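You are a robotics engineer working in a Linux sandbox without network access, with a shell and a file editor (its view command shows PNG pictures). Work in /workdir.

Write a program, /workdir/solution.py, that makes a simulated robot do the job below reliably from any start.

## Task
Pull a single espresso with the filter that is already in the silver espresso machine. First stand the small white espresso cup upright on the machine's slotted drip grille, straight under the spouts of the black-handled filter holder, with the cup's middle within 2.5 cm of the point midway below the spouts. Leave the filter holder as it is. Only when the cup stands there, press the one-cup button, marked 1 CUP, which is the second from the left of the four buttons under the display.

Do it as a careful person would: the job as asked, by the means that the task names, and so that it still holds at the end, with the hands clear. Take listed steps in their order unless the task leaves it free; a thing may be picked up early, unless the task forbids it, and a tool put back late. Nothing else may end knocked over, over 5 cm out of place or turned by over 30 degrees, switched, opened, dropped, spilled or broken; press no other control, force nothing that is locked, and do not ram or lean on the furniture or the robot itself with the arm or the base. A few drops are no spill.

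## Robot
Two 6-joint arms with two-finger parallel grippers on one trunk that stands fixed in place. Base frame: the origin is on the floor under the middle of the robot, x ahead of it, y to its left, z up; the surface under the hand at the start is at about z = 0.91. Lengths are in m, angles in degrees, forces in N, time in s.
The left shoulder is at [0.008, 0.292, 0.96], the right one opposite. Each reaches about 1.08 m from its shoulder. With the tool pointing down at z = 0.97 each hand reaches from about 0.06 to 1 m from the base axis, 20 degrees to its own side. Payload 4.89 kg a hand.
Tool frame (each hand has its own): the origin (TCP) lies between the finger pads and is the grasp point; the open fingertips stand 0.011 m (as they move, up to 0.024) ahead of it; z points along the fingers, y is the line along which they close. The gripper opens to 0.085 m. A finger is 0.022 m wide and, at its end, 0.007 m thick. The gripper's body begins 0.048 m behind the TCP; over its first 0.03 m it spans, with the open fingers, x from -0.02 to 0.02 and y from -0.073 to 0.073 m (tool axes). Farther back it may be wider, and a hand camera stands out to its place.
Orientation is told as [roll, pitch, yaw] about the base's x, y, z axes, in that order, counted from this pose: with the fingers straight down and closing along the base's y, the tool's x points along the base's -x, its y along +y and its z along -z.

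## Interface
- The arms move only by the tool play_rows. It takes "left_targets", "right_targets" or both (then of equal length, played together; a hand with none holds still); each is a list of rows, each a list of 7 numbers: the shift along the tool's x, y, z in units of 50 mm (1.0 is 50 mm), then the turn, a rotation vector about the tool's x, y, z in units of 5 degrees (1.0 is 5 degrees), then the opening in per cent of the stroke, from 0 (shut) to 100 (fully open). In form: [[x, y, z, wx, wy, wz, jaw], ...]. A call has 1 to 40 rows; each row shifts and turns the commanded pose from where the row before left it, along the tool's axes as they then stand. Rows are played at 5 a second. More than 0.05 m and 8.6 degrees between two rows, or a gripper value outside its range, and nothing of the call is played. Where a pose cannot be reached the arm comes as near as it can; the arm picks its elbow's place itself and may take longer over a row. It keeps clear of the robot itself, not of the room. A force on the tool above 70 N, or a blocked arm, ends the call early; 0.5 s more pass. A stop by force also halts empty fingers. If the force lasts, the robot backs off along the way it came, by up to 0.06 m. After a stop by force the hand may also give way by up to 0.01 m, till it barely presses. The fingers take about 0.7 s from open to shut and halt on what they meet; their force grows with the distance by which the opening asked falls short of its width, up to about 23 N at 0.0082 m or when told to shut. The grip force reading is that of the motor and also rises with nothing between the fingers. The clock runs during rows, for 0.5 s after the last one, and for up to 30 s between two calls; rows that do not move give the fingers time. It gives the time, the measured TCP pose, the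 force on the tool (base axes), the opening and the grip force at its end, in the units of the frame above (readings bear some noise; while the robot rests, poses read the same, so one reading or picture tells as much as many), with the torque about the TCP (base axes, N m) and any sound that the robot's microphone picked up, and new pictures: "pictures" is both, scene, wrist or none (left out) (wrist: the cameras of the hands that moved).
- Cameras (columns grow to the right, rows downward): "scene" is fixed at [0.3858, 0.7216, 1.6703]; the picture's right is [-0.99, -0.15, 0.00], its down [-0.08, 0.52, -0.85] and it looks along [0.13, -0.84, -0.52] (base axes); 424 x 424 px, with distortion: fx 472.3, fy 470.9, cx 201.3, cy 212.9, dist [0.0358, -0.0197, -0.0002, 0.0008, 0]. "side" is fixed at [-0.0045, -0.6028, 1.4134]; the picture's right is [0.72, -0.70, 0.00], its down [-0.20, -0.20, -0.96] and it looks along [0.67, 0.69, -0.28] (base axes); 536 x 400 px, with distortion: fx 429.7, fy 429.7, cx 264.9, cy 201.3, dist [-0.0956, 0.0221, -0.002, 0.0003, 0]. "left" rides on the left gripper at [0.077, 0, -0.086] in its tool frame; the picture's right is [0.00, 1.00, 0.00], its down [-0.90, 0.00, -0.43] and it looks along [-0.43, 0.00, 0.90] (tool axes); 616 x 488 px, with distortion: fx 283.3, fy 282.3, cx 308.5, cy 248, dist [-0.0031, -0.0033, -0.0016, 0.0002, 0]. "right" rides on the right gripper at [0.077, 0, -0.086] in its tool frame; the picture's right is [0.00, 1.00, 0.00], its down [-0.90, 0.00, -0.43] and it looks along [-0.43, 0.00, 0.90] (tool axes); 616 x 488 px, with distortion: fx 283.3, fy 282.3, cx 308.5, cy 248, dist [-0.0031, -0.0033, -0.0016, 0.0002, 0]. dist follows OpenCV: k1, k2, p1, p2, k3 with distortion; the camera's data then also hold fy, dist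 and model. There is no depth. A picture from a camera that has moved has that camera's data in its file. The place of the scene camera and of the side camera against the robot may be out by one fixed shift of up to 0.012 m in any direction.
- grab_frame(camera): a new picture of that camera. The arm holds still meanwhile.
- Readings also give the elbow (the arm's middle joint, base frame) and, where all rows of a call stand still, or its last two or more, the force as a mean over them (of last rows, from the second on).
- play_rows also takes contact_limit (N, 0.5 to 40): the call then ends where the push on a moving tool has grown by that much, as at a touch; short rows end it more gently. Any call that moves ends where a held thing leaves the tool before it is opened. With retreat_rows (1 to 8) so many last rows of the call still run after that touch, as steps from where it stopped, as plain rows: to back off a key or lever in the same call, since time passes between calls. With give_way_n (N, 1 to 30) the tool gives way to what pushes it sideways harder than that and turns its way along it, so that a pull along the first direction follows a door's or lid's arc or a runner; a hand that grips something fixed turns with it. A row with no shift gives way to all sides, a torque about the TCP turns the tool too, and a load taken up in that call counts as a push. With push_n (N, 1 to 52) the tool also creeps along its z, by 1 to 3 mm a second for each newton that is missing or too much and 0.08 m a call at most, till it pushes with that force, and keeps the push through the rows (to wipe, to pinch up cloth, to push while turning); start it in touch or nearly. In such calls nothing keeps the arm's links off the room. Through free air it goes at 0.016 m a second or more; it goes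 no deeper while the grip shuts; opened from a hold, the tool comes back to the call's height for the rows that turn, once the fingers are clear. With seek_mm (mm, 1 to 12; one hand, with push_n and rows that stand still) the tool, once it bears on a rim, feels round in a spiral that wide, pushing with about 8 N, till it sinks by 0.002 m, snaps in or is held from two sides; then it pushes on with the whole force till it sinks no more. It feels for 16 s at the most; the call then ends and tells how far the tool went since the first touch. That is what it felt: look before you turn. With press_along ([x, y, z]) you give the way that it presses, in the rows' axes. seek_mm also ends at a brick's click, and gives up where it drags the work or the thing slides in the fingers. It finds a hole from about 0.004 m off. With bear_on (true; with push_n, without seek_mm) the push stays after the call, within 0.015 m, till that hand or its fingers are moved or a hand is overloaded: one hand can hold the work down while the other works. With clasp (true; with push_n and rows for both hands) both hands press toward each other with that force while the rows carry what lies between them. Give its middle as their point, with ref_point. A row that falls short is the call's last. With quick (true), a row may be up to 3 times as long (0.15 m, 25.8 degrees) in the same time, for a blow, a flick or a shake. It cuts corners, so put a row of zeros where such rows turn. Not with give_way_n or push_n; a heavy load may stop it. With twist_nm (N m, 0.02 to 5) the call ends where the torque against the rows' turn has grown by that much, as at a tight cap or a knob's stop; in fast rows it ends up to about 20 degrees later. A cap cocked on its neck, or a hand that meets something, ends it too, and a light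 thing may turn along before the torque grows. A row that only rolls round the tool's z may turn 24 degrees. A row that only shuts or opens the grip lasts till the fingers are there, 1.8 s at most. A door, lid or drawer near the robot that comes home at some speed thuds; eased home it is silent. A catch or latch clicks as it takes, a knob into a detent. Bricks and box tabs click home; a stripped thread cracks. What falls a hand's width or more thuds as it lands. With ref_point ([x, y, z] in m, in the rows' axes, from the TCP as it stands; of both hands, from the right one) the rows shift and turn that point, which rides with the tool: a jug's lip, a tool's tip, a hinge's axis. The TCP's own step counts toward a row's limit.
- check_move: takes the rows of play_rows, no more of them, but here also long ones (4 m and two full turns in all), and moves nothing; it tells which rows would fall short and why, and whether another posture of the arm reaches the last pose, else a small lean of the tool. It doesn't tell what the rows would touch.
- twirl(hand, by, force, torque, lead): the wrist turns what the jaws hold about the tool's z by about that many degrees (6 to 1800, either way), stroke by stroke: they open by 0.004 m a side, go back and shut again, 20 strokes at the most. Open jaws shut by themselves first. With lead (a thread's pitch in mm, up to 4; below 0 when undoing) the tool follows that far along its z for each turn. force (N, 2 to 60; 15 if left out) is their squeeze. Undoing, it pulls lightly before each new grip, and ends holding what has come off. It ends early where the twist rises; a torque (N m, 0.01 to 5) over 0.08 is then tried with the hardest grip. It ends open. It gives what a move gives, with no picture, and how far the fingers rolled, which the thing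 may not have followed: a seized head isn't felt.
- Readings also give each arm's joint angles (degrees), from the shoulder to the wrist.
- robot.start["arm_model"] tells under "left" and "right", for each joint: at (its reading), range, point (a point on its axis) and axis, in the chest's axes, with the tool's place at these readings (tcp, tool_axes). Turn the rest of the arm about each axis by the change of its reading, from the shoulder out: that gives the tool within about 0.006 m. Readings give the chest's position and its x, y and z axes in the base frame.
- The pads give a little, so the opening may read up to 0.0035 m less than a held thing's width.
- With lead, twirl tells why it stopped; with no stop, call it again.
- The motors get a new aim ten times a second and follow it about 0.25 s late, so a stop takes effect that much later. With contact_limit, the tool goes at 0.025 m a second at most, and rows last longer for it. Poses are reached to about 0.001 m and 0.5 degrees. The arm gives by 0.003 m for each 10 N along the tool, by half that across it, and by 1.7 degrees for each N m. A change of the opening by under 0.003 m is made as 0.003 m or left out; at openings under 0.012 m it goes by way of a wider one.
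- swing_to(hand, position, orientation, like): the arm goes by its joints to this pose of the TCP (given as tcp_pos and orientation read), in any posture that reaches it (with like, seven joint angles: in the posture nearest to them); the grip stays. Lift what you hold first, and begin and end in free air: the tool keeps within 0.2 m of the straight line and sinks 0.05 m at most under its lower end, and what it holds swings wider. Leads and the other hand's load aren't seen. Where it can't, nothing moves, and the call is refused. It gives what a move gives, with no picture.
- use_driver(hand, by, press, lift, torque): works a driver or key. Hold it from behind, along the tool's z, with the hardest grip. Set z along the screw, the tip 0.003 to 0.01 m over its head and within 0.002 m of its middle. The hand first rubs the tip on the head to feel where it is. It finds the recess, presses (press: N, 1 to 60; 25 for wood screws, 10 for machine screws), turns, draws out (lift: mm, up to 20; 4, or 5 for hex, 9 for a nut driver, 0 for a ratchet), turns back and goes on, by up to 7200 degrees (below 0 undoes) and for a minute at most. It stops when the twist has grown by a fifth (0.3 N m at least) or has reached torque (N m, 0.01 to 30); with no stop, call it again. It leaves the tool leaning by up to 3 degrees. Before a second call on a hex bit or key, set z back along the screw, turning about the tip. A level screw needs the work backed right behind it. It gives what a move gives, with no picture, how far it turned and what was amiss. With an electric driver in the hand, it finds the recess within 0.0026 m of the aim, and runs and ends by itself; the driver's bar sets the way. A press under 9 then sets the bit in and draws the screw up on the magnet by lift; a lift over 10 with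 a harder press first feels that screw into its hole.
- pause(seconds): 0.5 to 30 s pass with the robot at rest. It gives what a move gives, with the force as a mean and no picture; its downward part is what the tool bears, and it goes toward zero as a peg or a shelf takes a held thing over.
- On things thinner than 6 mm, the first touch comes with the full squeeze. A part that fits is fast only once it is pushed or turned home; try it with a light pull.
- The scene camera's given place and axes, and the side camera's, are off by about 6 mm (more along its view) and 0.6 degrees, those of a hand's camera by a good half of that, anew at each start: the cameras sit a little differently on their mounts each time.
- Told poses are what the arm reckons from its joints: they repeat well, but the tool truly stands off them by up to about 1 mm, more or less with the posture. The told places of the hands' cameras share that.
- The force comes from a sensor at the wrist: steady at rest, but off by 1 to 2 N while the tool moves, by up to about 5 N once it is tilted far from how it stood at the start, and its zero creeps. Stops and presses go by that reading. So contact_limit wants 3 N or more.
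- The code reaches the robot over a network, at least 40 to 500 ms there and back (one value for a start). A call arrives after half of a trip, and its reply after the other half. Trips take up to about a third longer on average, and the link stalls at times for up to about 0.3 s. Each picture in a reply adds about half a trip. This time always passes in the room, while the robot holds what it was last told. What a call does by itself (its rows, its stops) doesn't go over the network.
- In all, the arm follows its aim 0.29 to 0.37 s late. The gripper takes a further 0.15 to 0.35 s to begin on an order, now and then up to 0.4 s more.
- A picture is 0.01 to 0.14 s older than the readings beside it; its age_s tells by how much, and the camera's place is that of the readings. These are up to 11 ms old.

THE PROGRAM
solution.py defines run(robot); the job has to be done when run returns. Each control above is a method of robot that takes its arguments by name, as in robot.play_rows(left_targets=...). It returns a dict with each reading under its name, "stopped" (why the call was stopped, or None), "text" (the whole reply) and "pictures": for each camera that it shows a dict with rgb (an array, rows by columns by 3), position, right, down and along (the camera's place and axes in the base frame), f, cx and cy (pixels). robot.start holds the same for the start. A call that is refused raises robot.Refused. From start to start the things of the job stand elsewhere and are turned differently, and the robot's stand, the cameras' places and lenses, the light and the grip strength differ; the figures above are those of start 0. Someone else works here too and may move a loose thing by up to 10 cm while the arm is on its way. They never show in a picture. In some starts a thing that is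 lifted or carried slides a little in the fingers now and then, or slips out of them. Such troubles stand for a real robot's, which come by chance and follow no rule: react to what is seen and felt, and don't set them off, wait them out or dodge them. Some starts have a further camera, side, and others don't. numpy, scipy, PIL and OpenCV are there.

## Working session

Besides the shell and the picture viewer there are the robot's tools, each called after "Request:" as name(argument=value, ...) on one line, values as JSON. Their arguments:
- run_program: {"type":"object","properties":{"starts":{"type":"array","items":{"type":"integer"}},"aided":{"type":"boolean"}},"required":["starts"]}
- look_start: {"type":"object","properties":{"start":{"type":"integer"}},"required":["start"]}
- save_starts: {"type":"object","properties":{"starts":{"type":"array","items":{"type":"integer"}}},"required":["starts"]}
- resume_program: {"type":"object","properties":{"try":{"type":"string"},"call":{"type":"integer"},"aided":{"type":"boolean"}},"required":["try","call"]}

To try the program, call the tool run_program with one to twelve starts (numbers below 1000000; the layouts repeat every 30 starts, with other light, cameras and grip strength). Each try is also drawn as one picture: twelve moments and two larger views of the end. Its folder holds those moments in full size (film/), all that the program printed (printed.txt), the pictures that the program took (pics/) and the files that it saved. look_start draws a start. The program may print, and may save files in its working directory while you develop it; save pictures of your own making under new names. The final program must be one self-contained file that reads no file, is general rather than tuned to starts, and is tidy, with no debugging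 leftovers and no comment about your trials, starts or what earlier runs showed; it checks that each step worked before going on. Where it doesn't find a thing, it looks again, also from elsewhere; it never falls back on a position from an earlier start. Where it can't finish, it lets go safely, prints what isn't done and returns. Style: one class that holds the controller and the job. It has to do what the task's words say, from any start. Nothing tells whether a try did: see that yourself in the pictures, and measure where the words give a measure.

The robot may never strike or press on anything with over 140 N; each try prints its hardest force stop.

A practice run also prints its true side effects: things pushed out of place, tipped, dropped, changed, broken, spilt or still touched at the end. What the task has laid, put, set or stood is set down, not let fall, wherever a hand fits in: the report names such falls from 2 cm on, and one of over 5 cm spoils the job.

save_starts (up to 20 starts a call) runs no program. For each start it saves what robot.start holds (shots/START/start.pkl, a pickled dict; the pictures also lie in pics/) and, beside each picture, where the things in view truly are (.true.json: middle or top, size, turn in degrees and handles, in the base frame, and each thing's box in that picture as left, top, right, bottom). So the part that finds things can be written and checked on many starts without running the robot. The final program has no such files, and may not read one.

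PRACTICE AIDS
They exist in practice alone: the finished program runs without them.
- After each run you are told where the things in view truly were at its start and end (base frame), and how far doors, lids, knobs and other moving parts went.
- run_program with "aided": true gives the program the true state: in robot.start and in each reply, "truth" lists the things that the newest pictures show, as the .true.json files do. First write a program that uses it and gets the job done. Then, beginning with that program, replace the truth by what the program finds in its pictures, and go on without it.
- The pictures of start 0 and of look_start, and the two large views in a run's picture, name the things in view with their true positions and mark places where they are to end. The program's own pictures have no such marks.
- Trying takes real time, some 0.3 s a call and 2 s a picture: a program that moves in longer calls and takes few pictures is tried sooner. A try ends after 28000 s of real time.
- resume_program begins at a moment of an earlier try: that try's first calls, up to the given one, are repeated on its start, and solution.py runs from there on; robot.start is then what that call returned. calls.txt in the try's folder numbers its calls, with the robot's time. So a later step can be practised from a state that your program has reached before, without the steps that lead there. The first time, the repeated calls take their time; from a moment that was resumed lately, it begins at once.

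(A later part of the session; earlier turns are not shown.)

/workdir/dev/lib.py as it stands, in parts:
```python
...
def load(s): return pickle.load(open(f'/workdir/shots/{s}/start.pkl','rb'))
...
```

View /workdir/dev/v.png

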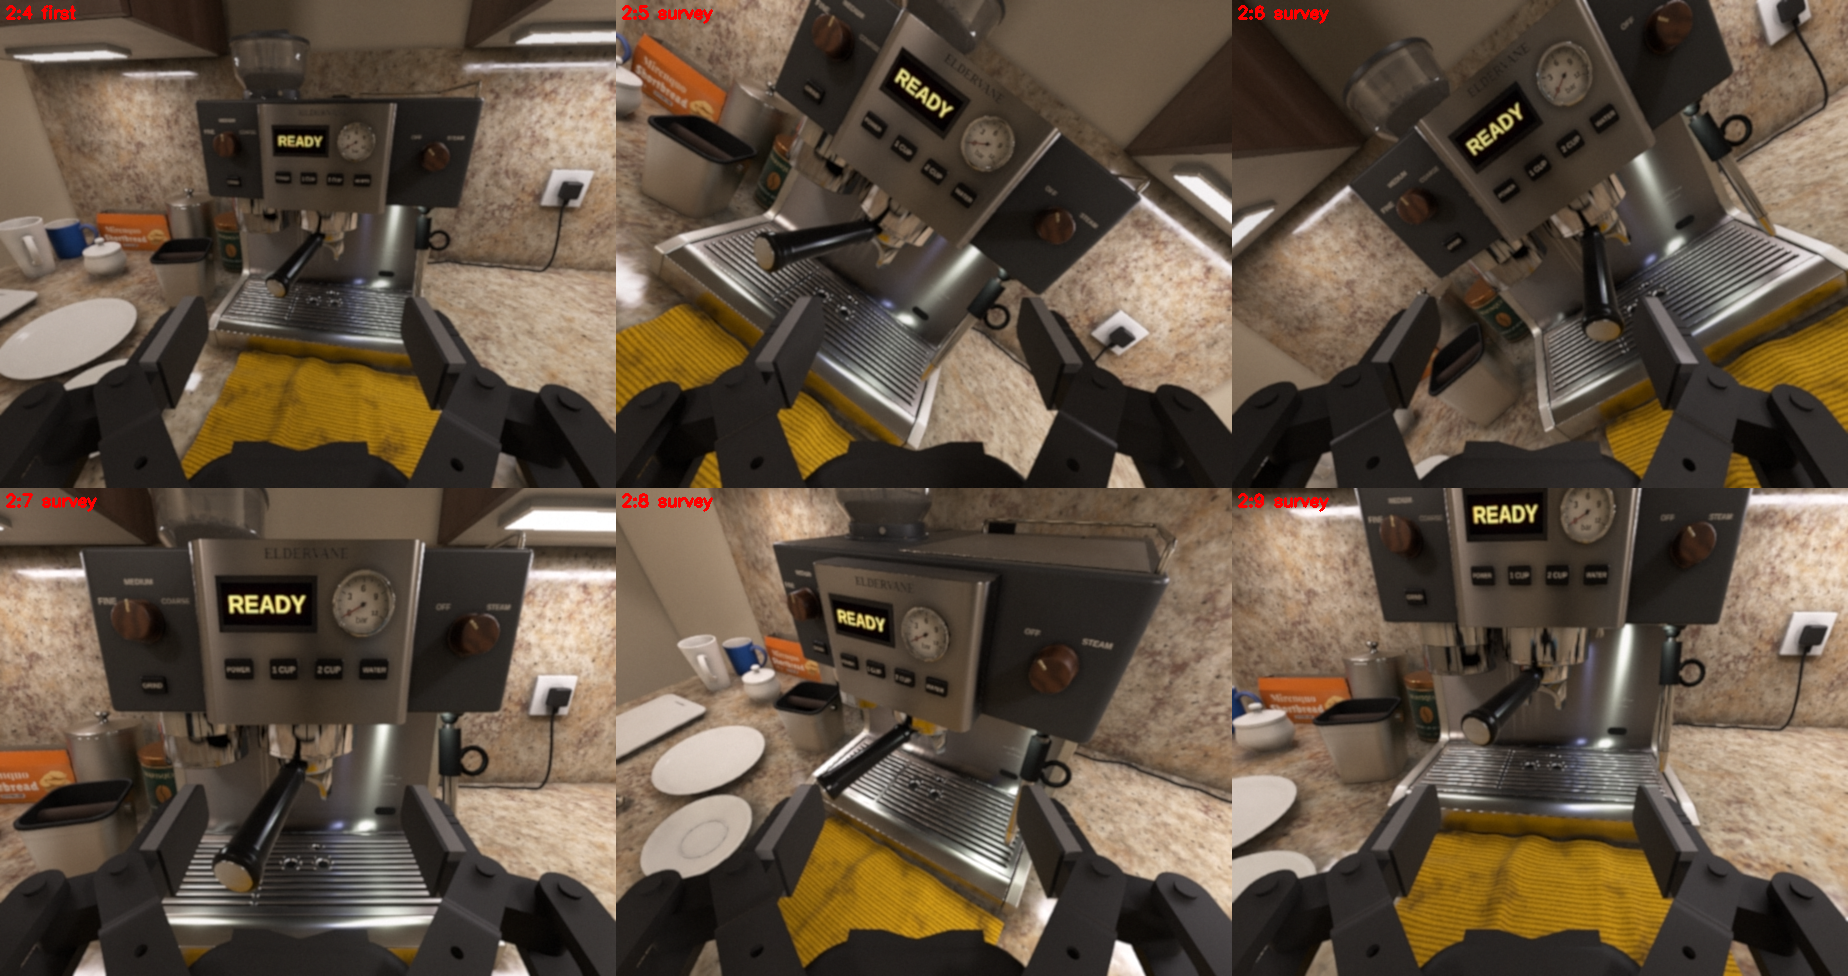

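View /workdir/dev/v2.png

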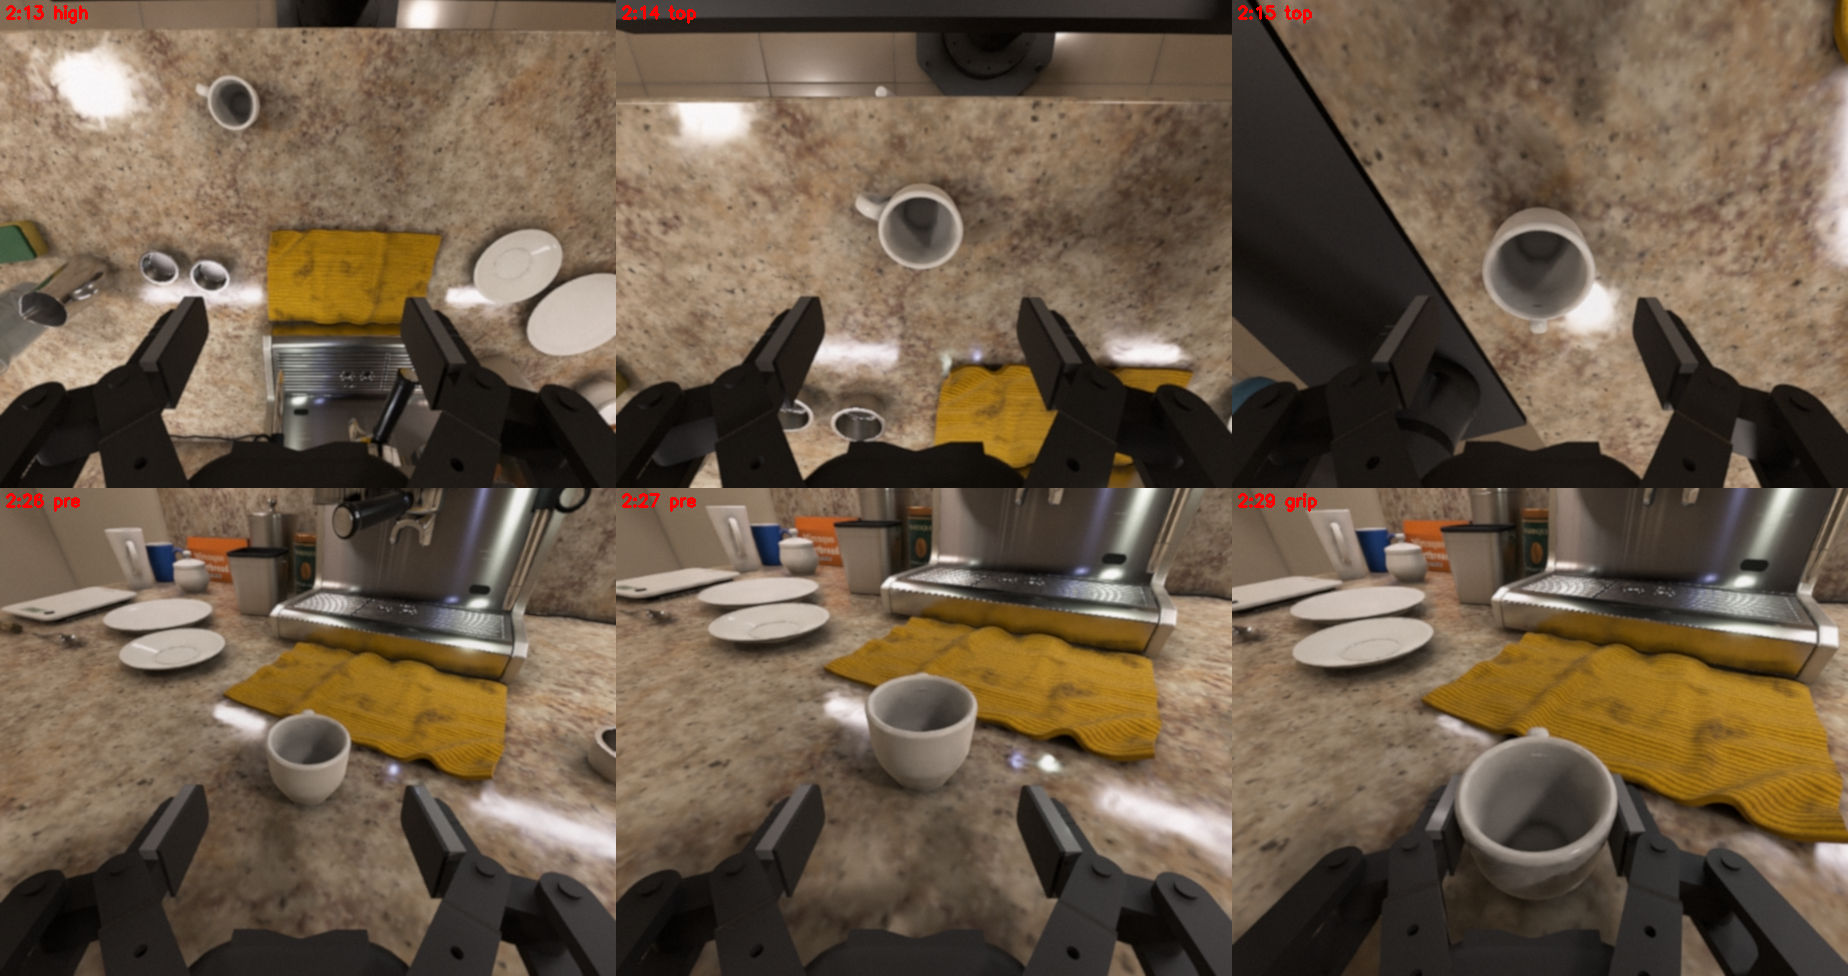

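View /workdir/dev/v3.png

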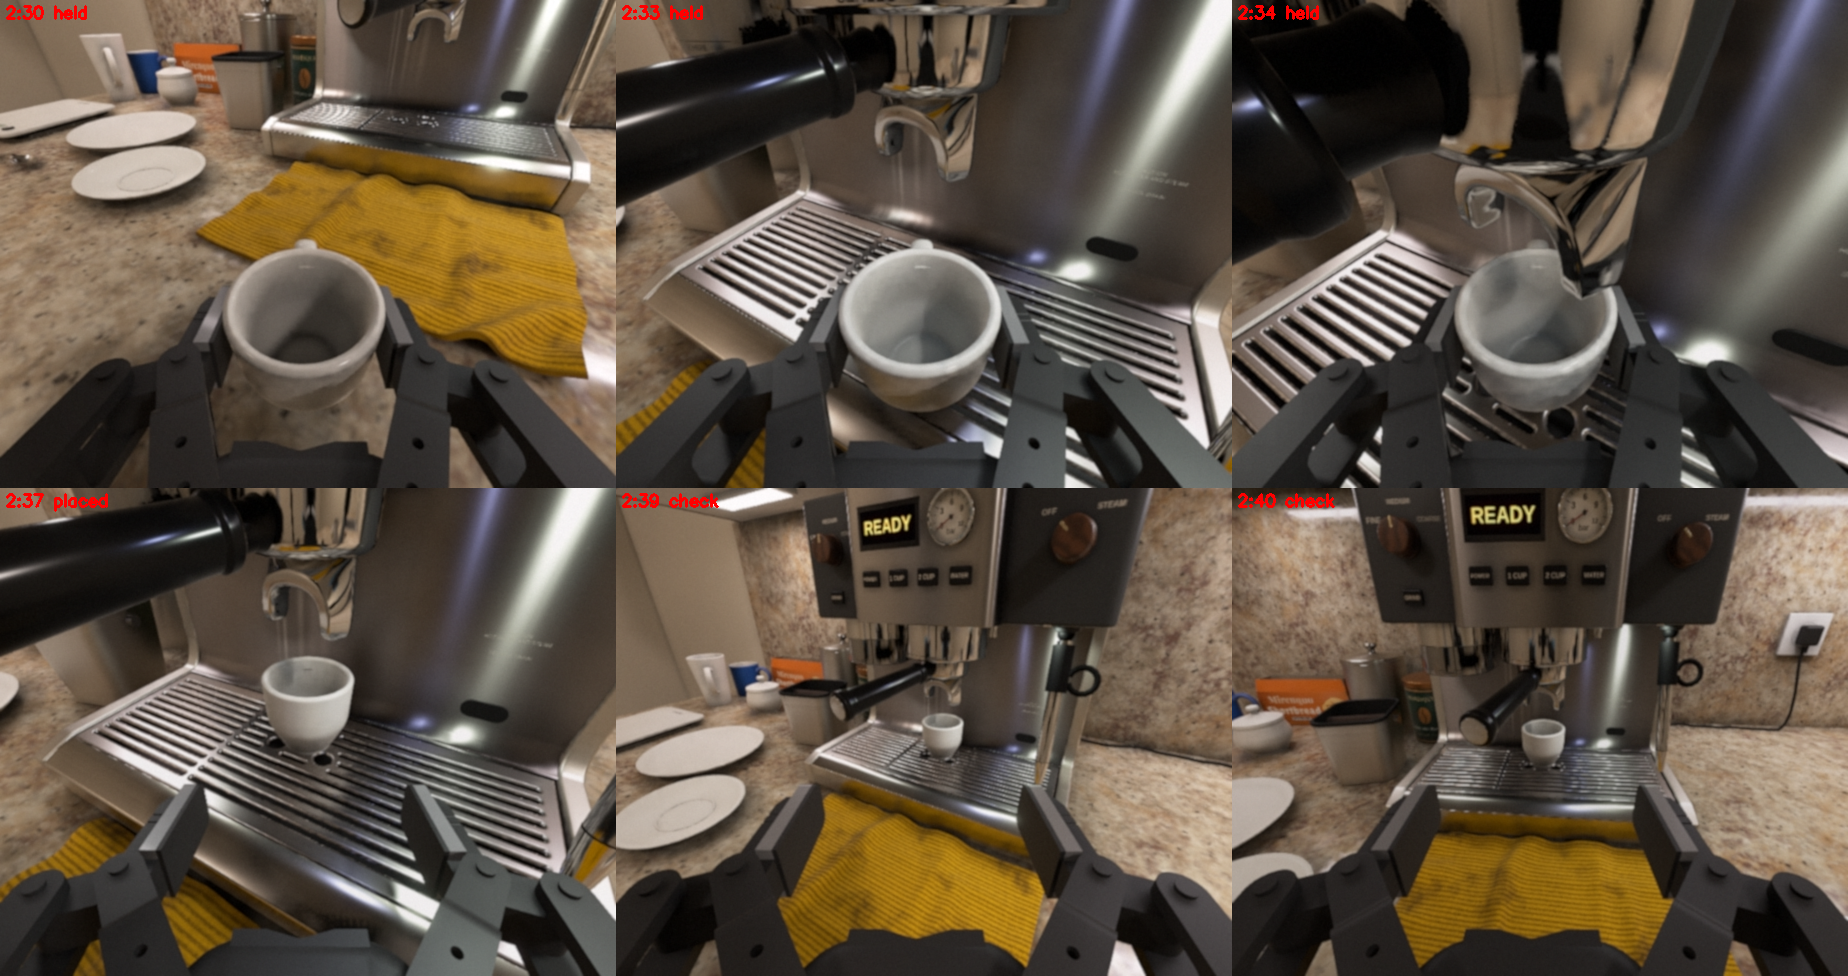

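```bash
cd /workdir && cat > dev/data.py <<'E'
import pickle, numpy as np, glob, os
RUNS=['011_start%d'%s for s in (2,3,5,6,7,9,10,11,12,13,14,22)]
def log(r): return pickle.load(open(f'/workdir/runs/{r}/log.pkl','rb'))
def hd(y): return np.array([np.cos(np.radians(y)),np.sin(np.radians(y)),0])
def cupt(d):
    c=d['truth']['espresso cup']; return np.array(c['centre'])-0.012*hd(c['yaw'])-[0,0,0.028],c['yaw'],c['tilt']
E
cat > dev/cal.py <<'E'
import numpy as np, cv2, itertools
from types import SimpleNamespace
from scipy.spatial.transform import Rotation as Rot

def make_view(pic, mount=np.zeros(6)):
    axes=np.array([pic['right'],pic['down'],pic['along']],float)
    axes=Rot.from_matrix(axes).as_matrix()
    return SimpleNamespace(rgb=pic['rgb'], origin=np.array(pic['position'])+mount[:3]@axes,
        axes=Rot.from_rotvec(mount[3:]).as_matrix().T@axes,
        lens=np.array([[pic['f'],0,pic['cx']],[0,pic.get('fy',pic['f']),pic['cy']],[0,0,1.]]),
        dist=np.array(pic.get('dist',np.zeros(5)),float))
def project(v,P):
    P=np.asarray(P,float); q=(P-v.origin)@v.axes.T
    z=np.maximum(q[...,2],1e-3); x,y=q[...,0]/z,q[...,1]/z
    k1,k2,p1,p2,k3=v.dist; r=np.minimum(x*x+y*y,4); g=1+r*(k1+r*(k2+r*k3))
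    return np.stack([v.lens[0,0]*(x*g+2*p1*x*y+p2*(r+2*x*x))+v.lens[0,2], v.lens[1,1]*(y*g+p1*(r+2*y*y)+2*p2*x*y)+v.lens[1,2]],-1)
def normalised(v,uv):
    return cv2.undistortPoints(np.asarray(uv,float).reshape(-1,1,2),v.lens,v.dist).reshape(-1,2)
def rays(v,uv):
    n=normalised(v,uv); d=np.c_[n,np.ones(len(n))]@v.axes; return d/np.linalg.norm(d,axis=1)[:,None]

def features(v):
    g=cv2.cvtColor(v.rgb,cv2.COLOR_RGB2GRAY)
    m=np.full(g.shape,255,np.uint8); m[290:]=0
    k,d=cv2.SIFT_create(1500,contrastThreshold=0.015,enable_precise_upscale=True).detectAndCompute(g,m)
    d=np.sqrt(d/np.maximum(d.sum(1,keepdims=True),1e-6))
    return np.array([p.pt for p in k]),d,np.array([p.size for p in k])

def tracks(views,F,gate=0.03):
    D=[rays(v,f[0]) for v,f in zip(views,F)]
    parent={}
    def root(a):
        while parent.setdefault(a,a)!=a: a=parent[a]
        return a
    for i,j in itertools.combinations(range(len(views)),2):
        b=views[j].origin-views[i].origin; b/=np.linalg.norm(b)
        n=np.cross(b,D[i]); n/=np.linalg.norm(n,axis=1)[:,None]
        ok=(np.abs(n@D[j].T)<gate)&((D[i]@b)[:,None]>(D[j]@b)[None]-gate)
        S=np.where(ok,F[i][1]@F[j][1].T,0); best=S.argmax(1); top=np.partition(S,-2,axis=1)[:,-2:]
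        good=(S.argmax(0)[best]==np.arange(len(best)))&(1-top[:,1]<0.5*(1-top[:,0]))&(top[:,1]>0.9)
        for a in np.flatnonzero(good): parent[root((i,a))]=root((j,best[a]))
    G={}
    for a in list(parent): G.setdefault(root(a),[]).append(a)
    return [g for g in G.values() if len({a[0] for a in g})==len(g)]

def calibrate(pics,minlen=2,sig=0.3,verbose=False,pn=(0.0002,0.0005)):
    views=[make_view(p) for p in pics]; F=[features(v) for v in views]
    T=[t for t in tracks(views,F) if len(t)>=minlen]
    nv=len(views); N=len(T)
    obs=np.zeros((N,nv,2)); seen=np.zeros((N,nv)); size=np.ones((N,nv))
    NN=[normalised(v,f[0]) for v,f in zip(views,F)]
    for k,t in enumerate(T):
        for i,a in t: obs[k,i]=NN[i][a]; seen[k,i]=1; size[k,i]=F[i][2][a]
    f=views[0].lens[0,0]
    x=np.zeros(6+6*nv); prior=1/np.r_[[0.005]*3,[0.01]*3,([pn[0]]*3+[pn[1]]*3)*nv]**2
    keep=np.ones(N)
    for it in range(25):
        V=[make_view(p,x[:6]+x[6+6*i:12+6*i]) for i,p in enumerate(pics)]
        A=np.array([v.axes for v in V]); O=np.array([v.origin for v in V])
        if it==0:
            d=np.einsum('nvi,vij->nvj',np.concatenate([obs,np.ones((N,nv,1))],2),A); d/=np.linalg.norm(d,axis=2)[...,None]
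            M=(np.eye(3)-d[...,None]*d[...,None,:])*seen[...,None,None]
            P=np.linalg.solve(M.sum(1)+1e-9*np.eye(3),np.einsum('nvij,vj->ni',M,O)[...,None])[...,0]
        q=np.einsum('vij,nvj->nvi',A,P[:,None]-O)
        keep*=np.where(seen>0,(q[...,2]>0.08)&(q[...,2]<1.5),True).all(1)
        z=np.maximum(q[...,2:],0.05); u=q[...,:2]/z; r=obs-u
        s=sig*np.maximum(1,size/3)/f
        e2=((r**2).sum(2)*seen/s**2).sum(1)/(2*seen.sum(1)-3)
        c=max(1.5,20*0.6**it)
        w=seen/s**2*(keep/(1+e2/c**2)**2)[:,None]
        Jq=np.concatenate([np.broadcast_to(np.eye(2),(N,nv,2,2)),-u[...,None]],3)/z[...,None]
        Jp=Jq@A
        Jv=np.concatenate([-Jq,np.cross(Jq,q[:,:,None])],3)
        Jc=np.zeros((N,nv,2,len(x))); Jc[...,:6]=Jv
        for i in range(nv): Jc[:,i,:,6+6*i:12+6*i]=Jv[:,i]
        sw=np.sqrt(w)[...,None]
        Jp=(Jp*sw[...,None]).reshape(N,-1,3); Jc=(Jc*sw[...,None]).reshape(N,-1,len(x)); rr=(r*sw).reshape(N,-1,1)
        Hi=np.linalg.inv(Jp.transpose(0,2,1)@Jp+1e-3*np.eye(3))@Jp.transpose(0,2,1)
        Jr=(Jc-Jp@(Hi@Jc)).reshape(-1,len(x))
        H=Jr.T@Jr+np.diag(prior); dx=np.linalg.solve(H,Jr.T@rr.ravel()-prior*x)
        P=P+(Hi@(rr-Jc@dx[:,None]))[...,0]; x+=dx
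    sd=np.sqrt(np.diag(np.linalg.inv(H)))[:6]
    inl=(keep>0)&(e2<4)
    return x,sd,P[inl],seen[inl],np.sqrt(np.median(e2[inl]))*sig
if __name__=='__main__':
    from data import *
    import time
    np.set_printoptions(precision=2,suppress=True,linewidth=200)
    out={}
    for r in RUNS:
        L=log(r); pics=[d['pictures']['right'] for t,d in L if t in('first','survey')]
        t0=time.process_time()
        x,sd,P,seen,e=calibrate(pics)
        k=np.r_[[1000]*3,[57.3]*3]
        print(r,x[:6]*k,sd*k,len(P),(seen.sum(1)>2).sum(),round(e,2),round(time.process_time()-t0,1), np.std(x[6:].reshape(-1,6),0)*k)
        out[r]=x
    pickle.dump(out,open('/workdir/dev/mounts.pkl','wb'))
E
cd dev && python cal.py
```

```text
011_start2 [ 2.04 -0.96 -2.26 -0.02 -0.08 -0.14] [0.25 0.31 0.75 0.03 0.03 0.06] 812 403 0.12 1.3 [0.06 0.12 0.07 0.01 0.01 0.01]
011_start3 [-1.06 -2.44 -6.62 -0.01 -0.01  0.34] [0.25 0.31 0.76 0.03 0.03 0.06] 667 296 0.12 1.3 [0.07 0.06 0.07 0.01 0.01 0.01]
011_start5 [ 1.28 -1.61 -2.52  0.17 -0.17 -0.02] [0.26 0.3  0.73 0.03 0.03 0.06] 623 263 0.13 1.2 [0.11 0.1  0.11 0.01 0.01 0.01]
011_start6 [-1.45  2.53  4.59  0.24  0.16 -0.09] [0.26 0.32 0.76 0.03 0.03 0.06] 581 231 0.12 1.0 [0.06 0.08 0.06 0.01 0.   0.01]
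011_start7 [ 3.71  3.62 -0.02  0.17 -0.31  0.21] [0.26 0.31 0.75 0.03 0.03 0.06] 678 247 0.11 1.1 [0.05 0.07 0.06 0.01 0.01 0.01]
011_start9 [ 1.01  0.37 -2.71 -0.36  0.07  0.41] [0.25 0.32 0.78 0.03 0.03 0.05] 715 314 0.12 1.2 [0.07 0.02 0.1  0.01 0.   0.01]
011_start10 [ 1.01 -2.01  1.96 -0.42  0.52  0.11] [0.25 0.31 0.75 0.03 0.03 0.06] 642 281 0.11 1.0 [0.05 0.05 0.13 0.01 0.01 0.01]
011_start11 [-2.08  0.76 -2.78  0.24 -0.    0.52] [0.25 0.3  0.73 0.03 0.03 0.06] 735 313 0.11 1.3 [0.1  0.08 0.08 0.01 0.01 0.02]
011_start12 [-0.08  0.71  3.57 -0.24 -0.12  0.15] [0.26 0.31 0.74 0.03 0.03 0.06] 536 238 0.13 1.1 [0.05 0.05 0.03 0.01 0.   0.01]
011_start13 [-0.17 -0.79 -5.49 -0.14  0.45 -0.02] [0.26 0.31 0.74 0.03 0.03 0.06] 744 339 0.1 1.3 [0.07 0.08 0.06 0.01 0.01 0.01]
011_start14 [-1.18  0.86  0.82 -0.26 -0.27 -0.11] [0.25 0.31 0.73 0.03 0.03 0.05] 810 393 0.12 1.4 [0.09 0.13 0.11 0.01 0.01 0.01]
011_start22 [ 0.22  3.07 -5.27  0.04  0.06  0.07] [0.25 0.32 0.81 0.03 0.03 0.05] 753 334 0.1 1.2 [0.22 0.14 0.24 0.02 0.02 0.02]
```

```bash
cd /workdir/dev && cat > t6.py <<'E'
from cal import *; from data import *
M=pickle.load(open('mounts.pkl','rb'))
rows=[]
for r in RUNS[:12:3]:
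    L=log(r); S=[d for t,d in L if t in('first','survey')]; x=M[r]
    B=np.array(S[0]['truth']['brewing spot']['top'])+[-.083,0,.241]
    yy,zz=np.meshgrid(np.arange(.09,-.09,-.0006),np.arange(.11,-.05,-.0006))
    row=[]
    for i,d in enumerate(S):
        v=make_view(d['pictures']['right'],x[:6]+x[6+6*i:12+6*i])
        uv=project(v,B+np.stack([0*yy,yy,zz],-1)).astype(np.float32)
        im=cv2.remap(v.rgb,uv,None,cv2.INTER_CUBIC)[...,::-1].copy()
        for y in(.051,.017,-.017,-.051): cv2.drawMarker(im,(int(round((.09-y)/.0006)),int(round(.11/.0006))),(0,0,255),0,5)
        row.append(im)
    rows.append(np.hstack(row))
cv2.imwrite('v.png',np.vstack(rows))
E
python t6.py
```

```text
(no output)
```

View /workdir/dev/v.png

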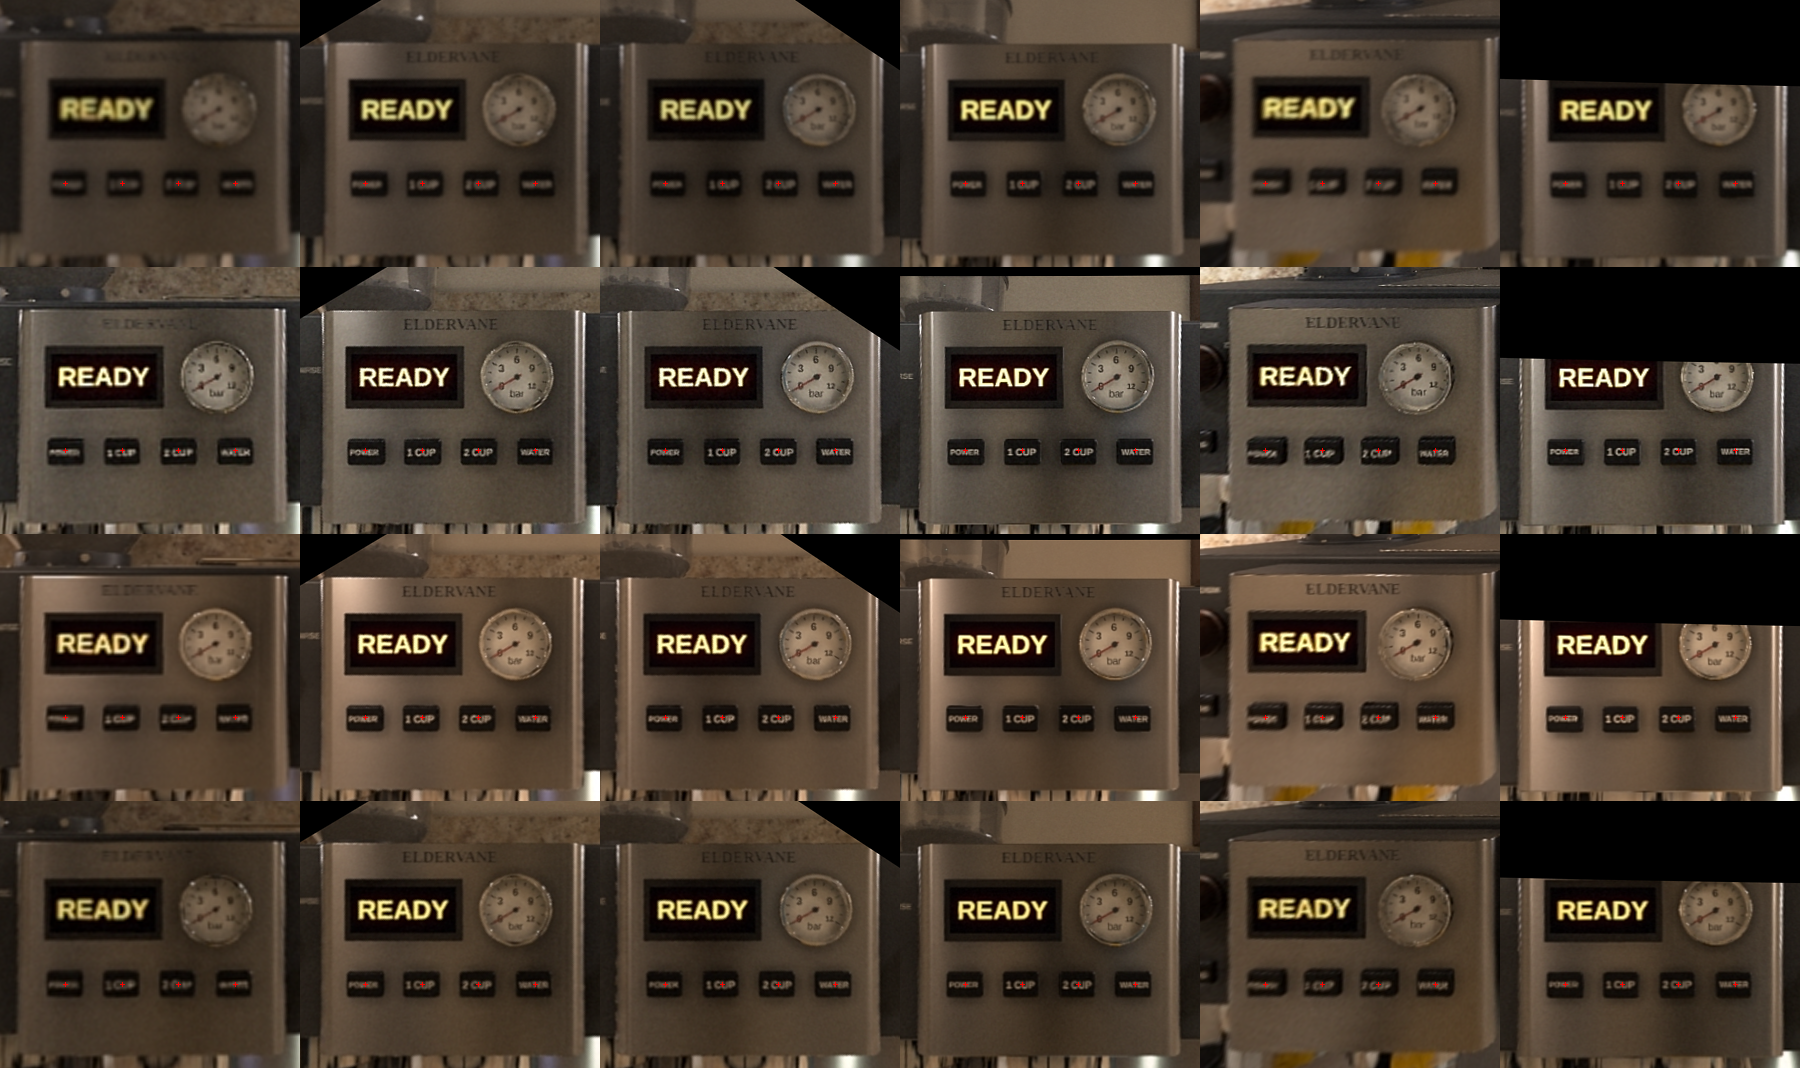

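```bash
cd /workdir/dev && cat > t7.py <<'E'
from cal import *; from data import *
M=pickle.load(open('mounts.pkl','rb'))
rows=[]; can=np.full((900,900,3),255,np.uint8)
for r in RUNS[:12:3]:
    L=log(r); S=[d for t,d in L if t in('first','survey')]; x=M[r]
    B=np.array(S[0]['truth']['brewing spot']['top'])
    yy,xx=np.meshgrid(np.arange(.06,-.06,-.0004),np.arange(.05,-.05,-.0004))
    row=[]
    for i,d in enumerate(S):
        v=make_view(d['pictures']['right'],x[:6]+x[6+6*i:12+6*i])
        uv=project(v,B+np.stack([xx,yy,0*xx],-1)).astype(np.float32)
        im=cv2.remap(v.rgb,uv,None,cv2.INTER_CUBIC)[...,::-1].copy()
        cv2.drawMarker(im,(150,125),(0,0,255),0,9)
        row.append(im)
    rows.append(np.hstack(row))
    _,_,P,seen,_=calibrate([d['pictures']['right'] for d in S])
    for p,s in zip(P-B,seen):
        if s.sum()>2 and p[2]>.2: cv2.circle(can,(int(450-p[1]*2000),int(500-p[0]*4000)),1,(0,0,0),-1)
cv2.imwrite('v.png',np.vstack(rows)); cv2.imwrite('v2.png',can[300:])
E
python t7.py
```

```text
(no output)
```

View /workdir/dev/v.png

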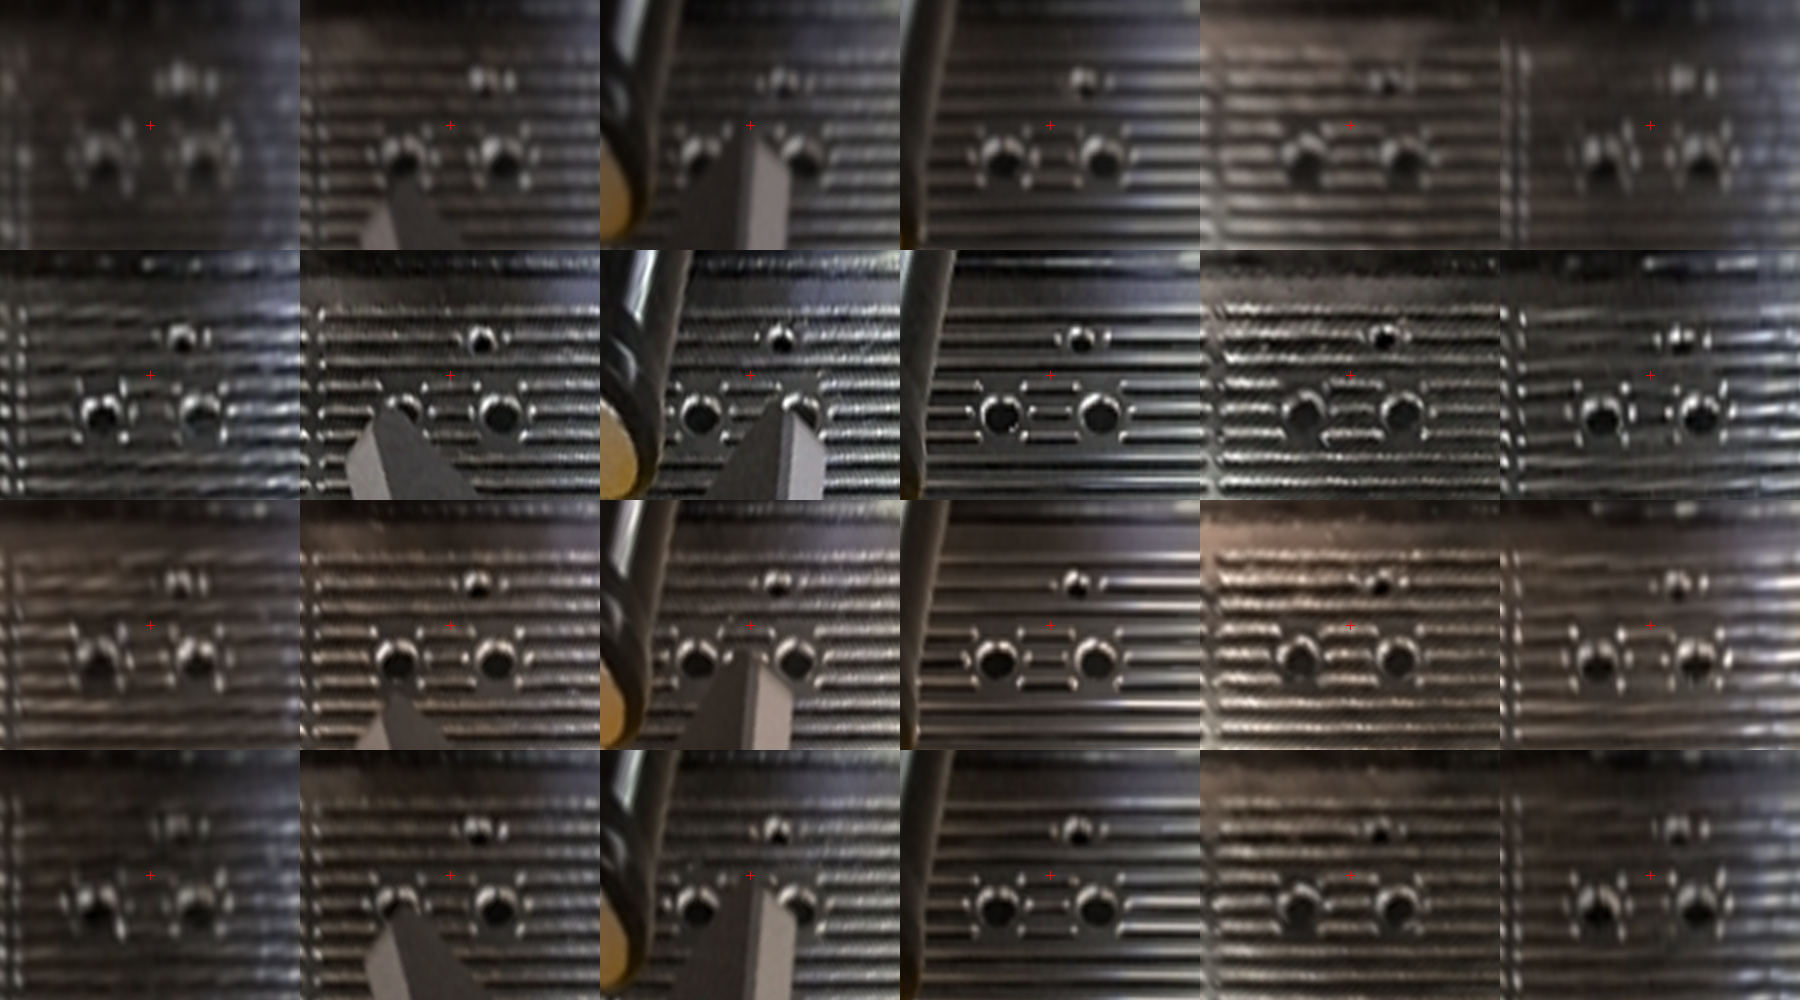

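View /workdir/dev/v2.png

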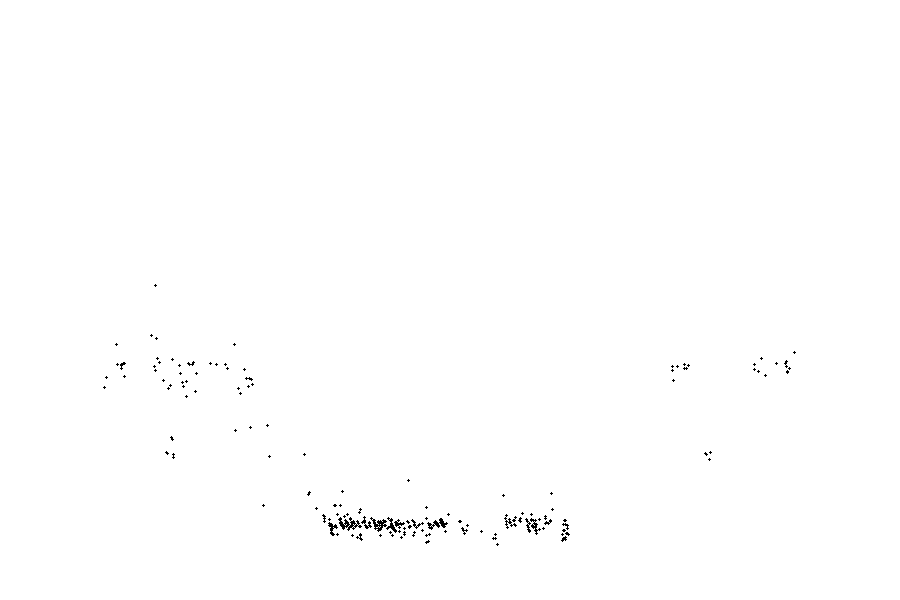

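```bash
cd /workdir/dev && cat > cupm.py <<'E'
from cal import *
UP=np.array([0,0,1.])
RIM_R,RIM_Z,RIM_T=0.0275,0.0535,0.0025
PROFILE=np.array([[.0135,0.0],[.015,.003],[.021,.009],[.026,.018],[.0285,.03],[.0298,.052]])
def outline(v,foot,axis=UP):
    c=v.origin-foot; h=c@axis; e1=c-h*axis; D=np.linalg.norm(e1); e1=e1/D; e2=np.cross(axis,e1)
    ph=np.linspace(0,2*np.pi,60,endpoint=False)
    rad=np.cos(ph)[:,None]*e1+np.sin(ph)[:,None]*e2
    ring=foot+RIM_Z*axis+RIM_R*rad
    n=np.cross(np.cross(axis,rad),v.origin-ring); n/=np.linalg.norm(n,axis=1)[:,None]
    P=[ring+RIM_T*n,ring-RIM_T*n]; N=[n,-n]
    z=np.linspace(.001,.05,25); r=np.interp(z,PROFILE[:,1],PROFILE[:,0]); s=np.gradient(r,z)
    cs=(r-s*(z-h))/D; ok=np.abs(cs)<1
    for sg in(1,-1):
        rad=cs[ok,None]*e1+sg*np.sqrt(1-cs[ok,None]**2)*e2
        P.append(foot+z[ok,None]*axis+r[ok,None]*rad); N.append(rad-s[ok,None]*axis)
    return np.vstack(P),np.vstack(N)
if __name__=='__main__':
    from data import *
    M=pickle.load(open('mounts.pkl','rb'))
    rows=[]
    for r in ['011_start6','011_start10','011_start13']:
        L=log(r); x=M[r]; row=[]
        pick=[[d for t,d in L if t==tag][i] for tag,i in(('pre',-1),('held',0),('placed',0),('check',1))]
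        for d in pick:
            v=make_view(d['pictures']['right'],x[:6]); f,h,t=cupt(d)
            c=project(v,f+.03*UP); w=283*.045/np.linalg.norm(f+.03*UP-v.origin); k=225/w
            A=np.array([[k,0,225-k*c[0]],[0,k,225-k*c[1]]])
            im=cv2.warpAffine(v.rgb,A,(450,450),flags=cv2.INTER_CUBIC)[...,::-1].copy()
            for p in project(v,outline(v,f)[0]): cv2.circle(im,tuple(np.round(A@[*p,1]).astype(int)),1,(0,0,255),-1)
            row.append(im)
        rows.append(np.hstack(row))
    cv2.imwrite('v.png',np.vstack(rows))
E
python cupm.py
```

```text
(no output)
```

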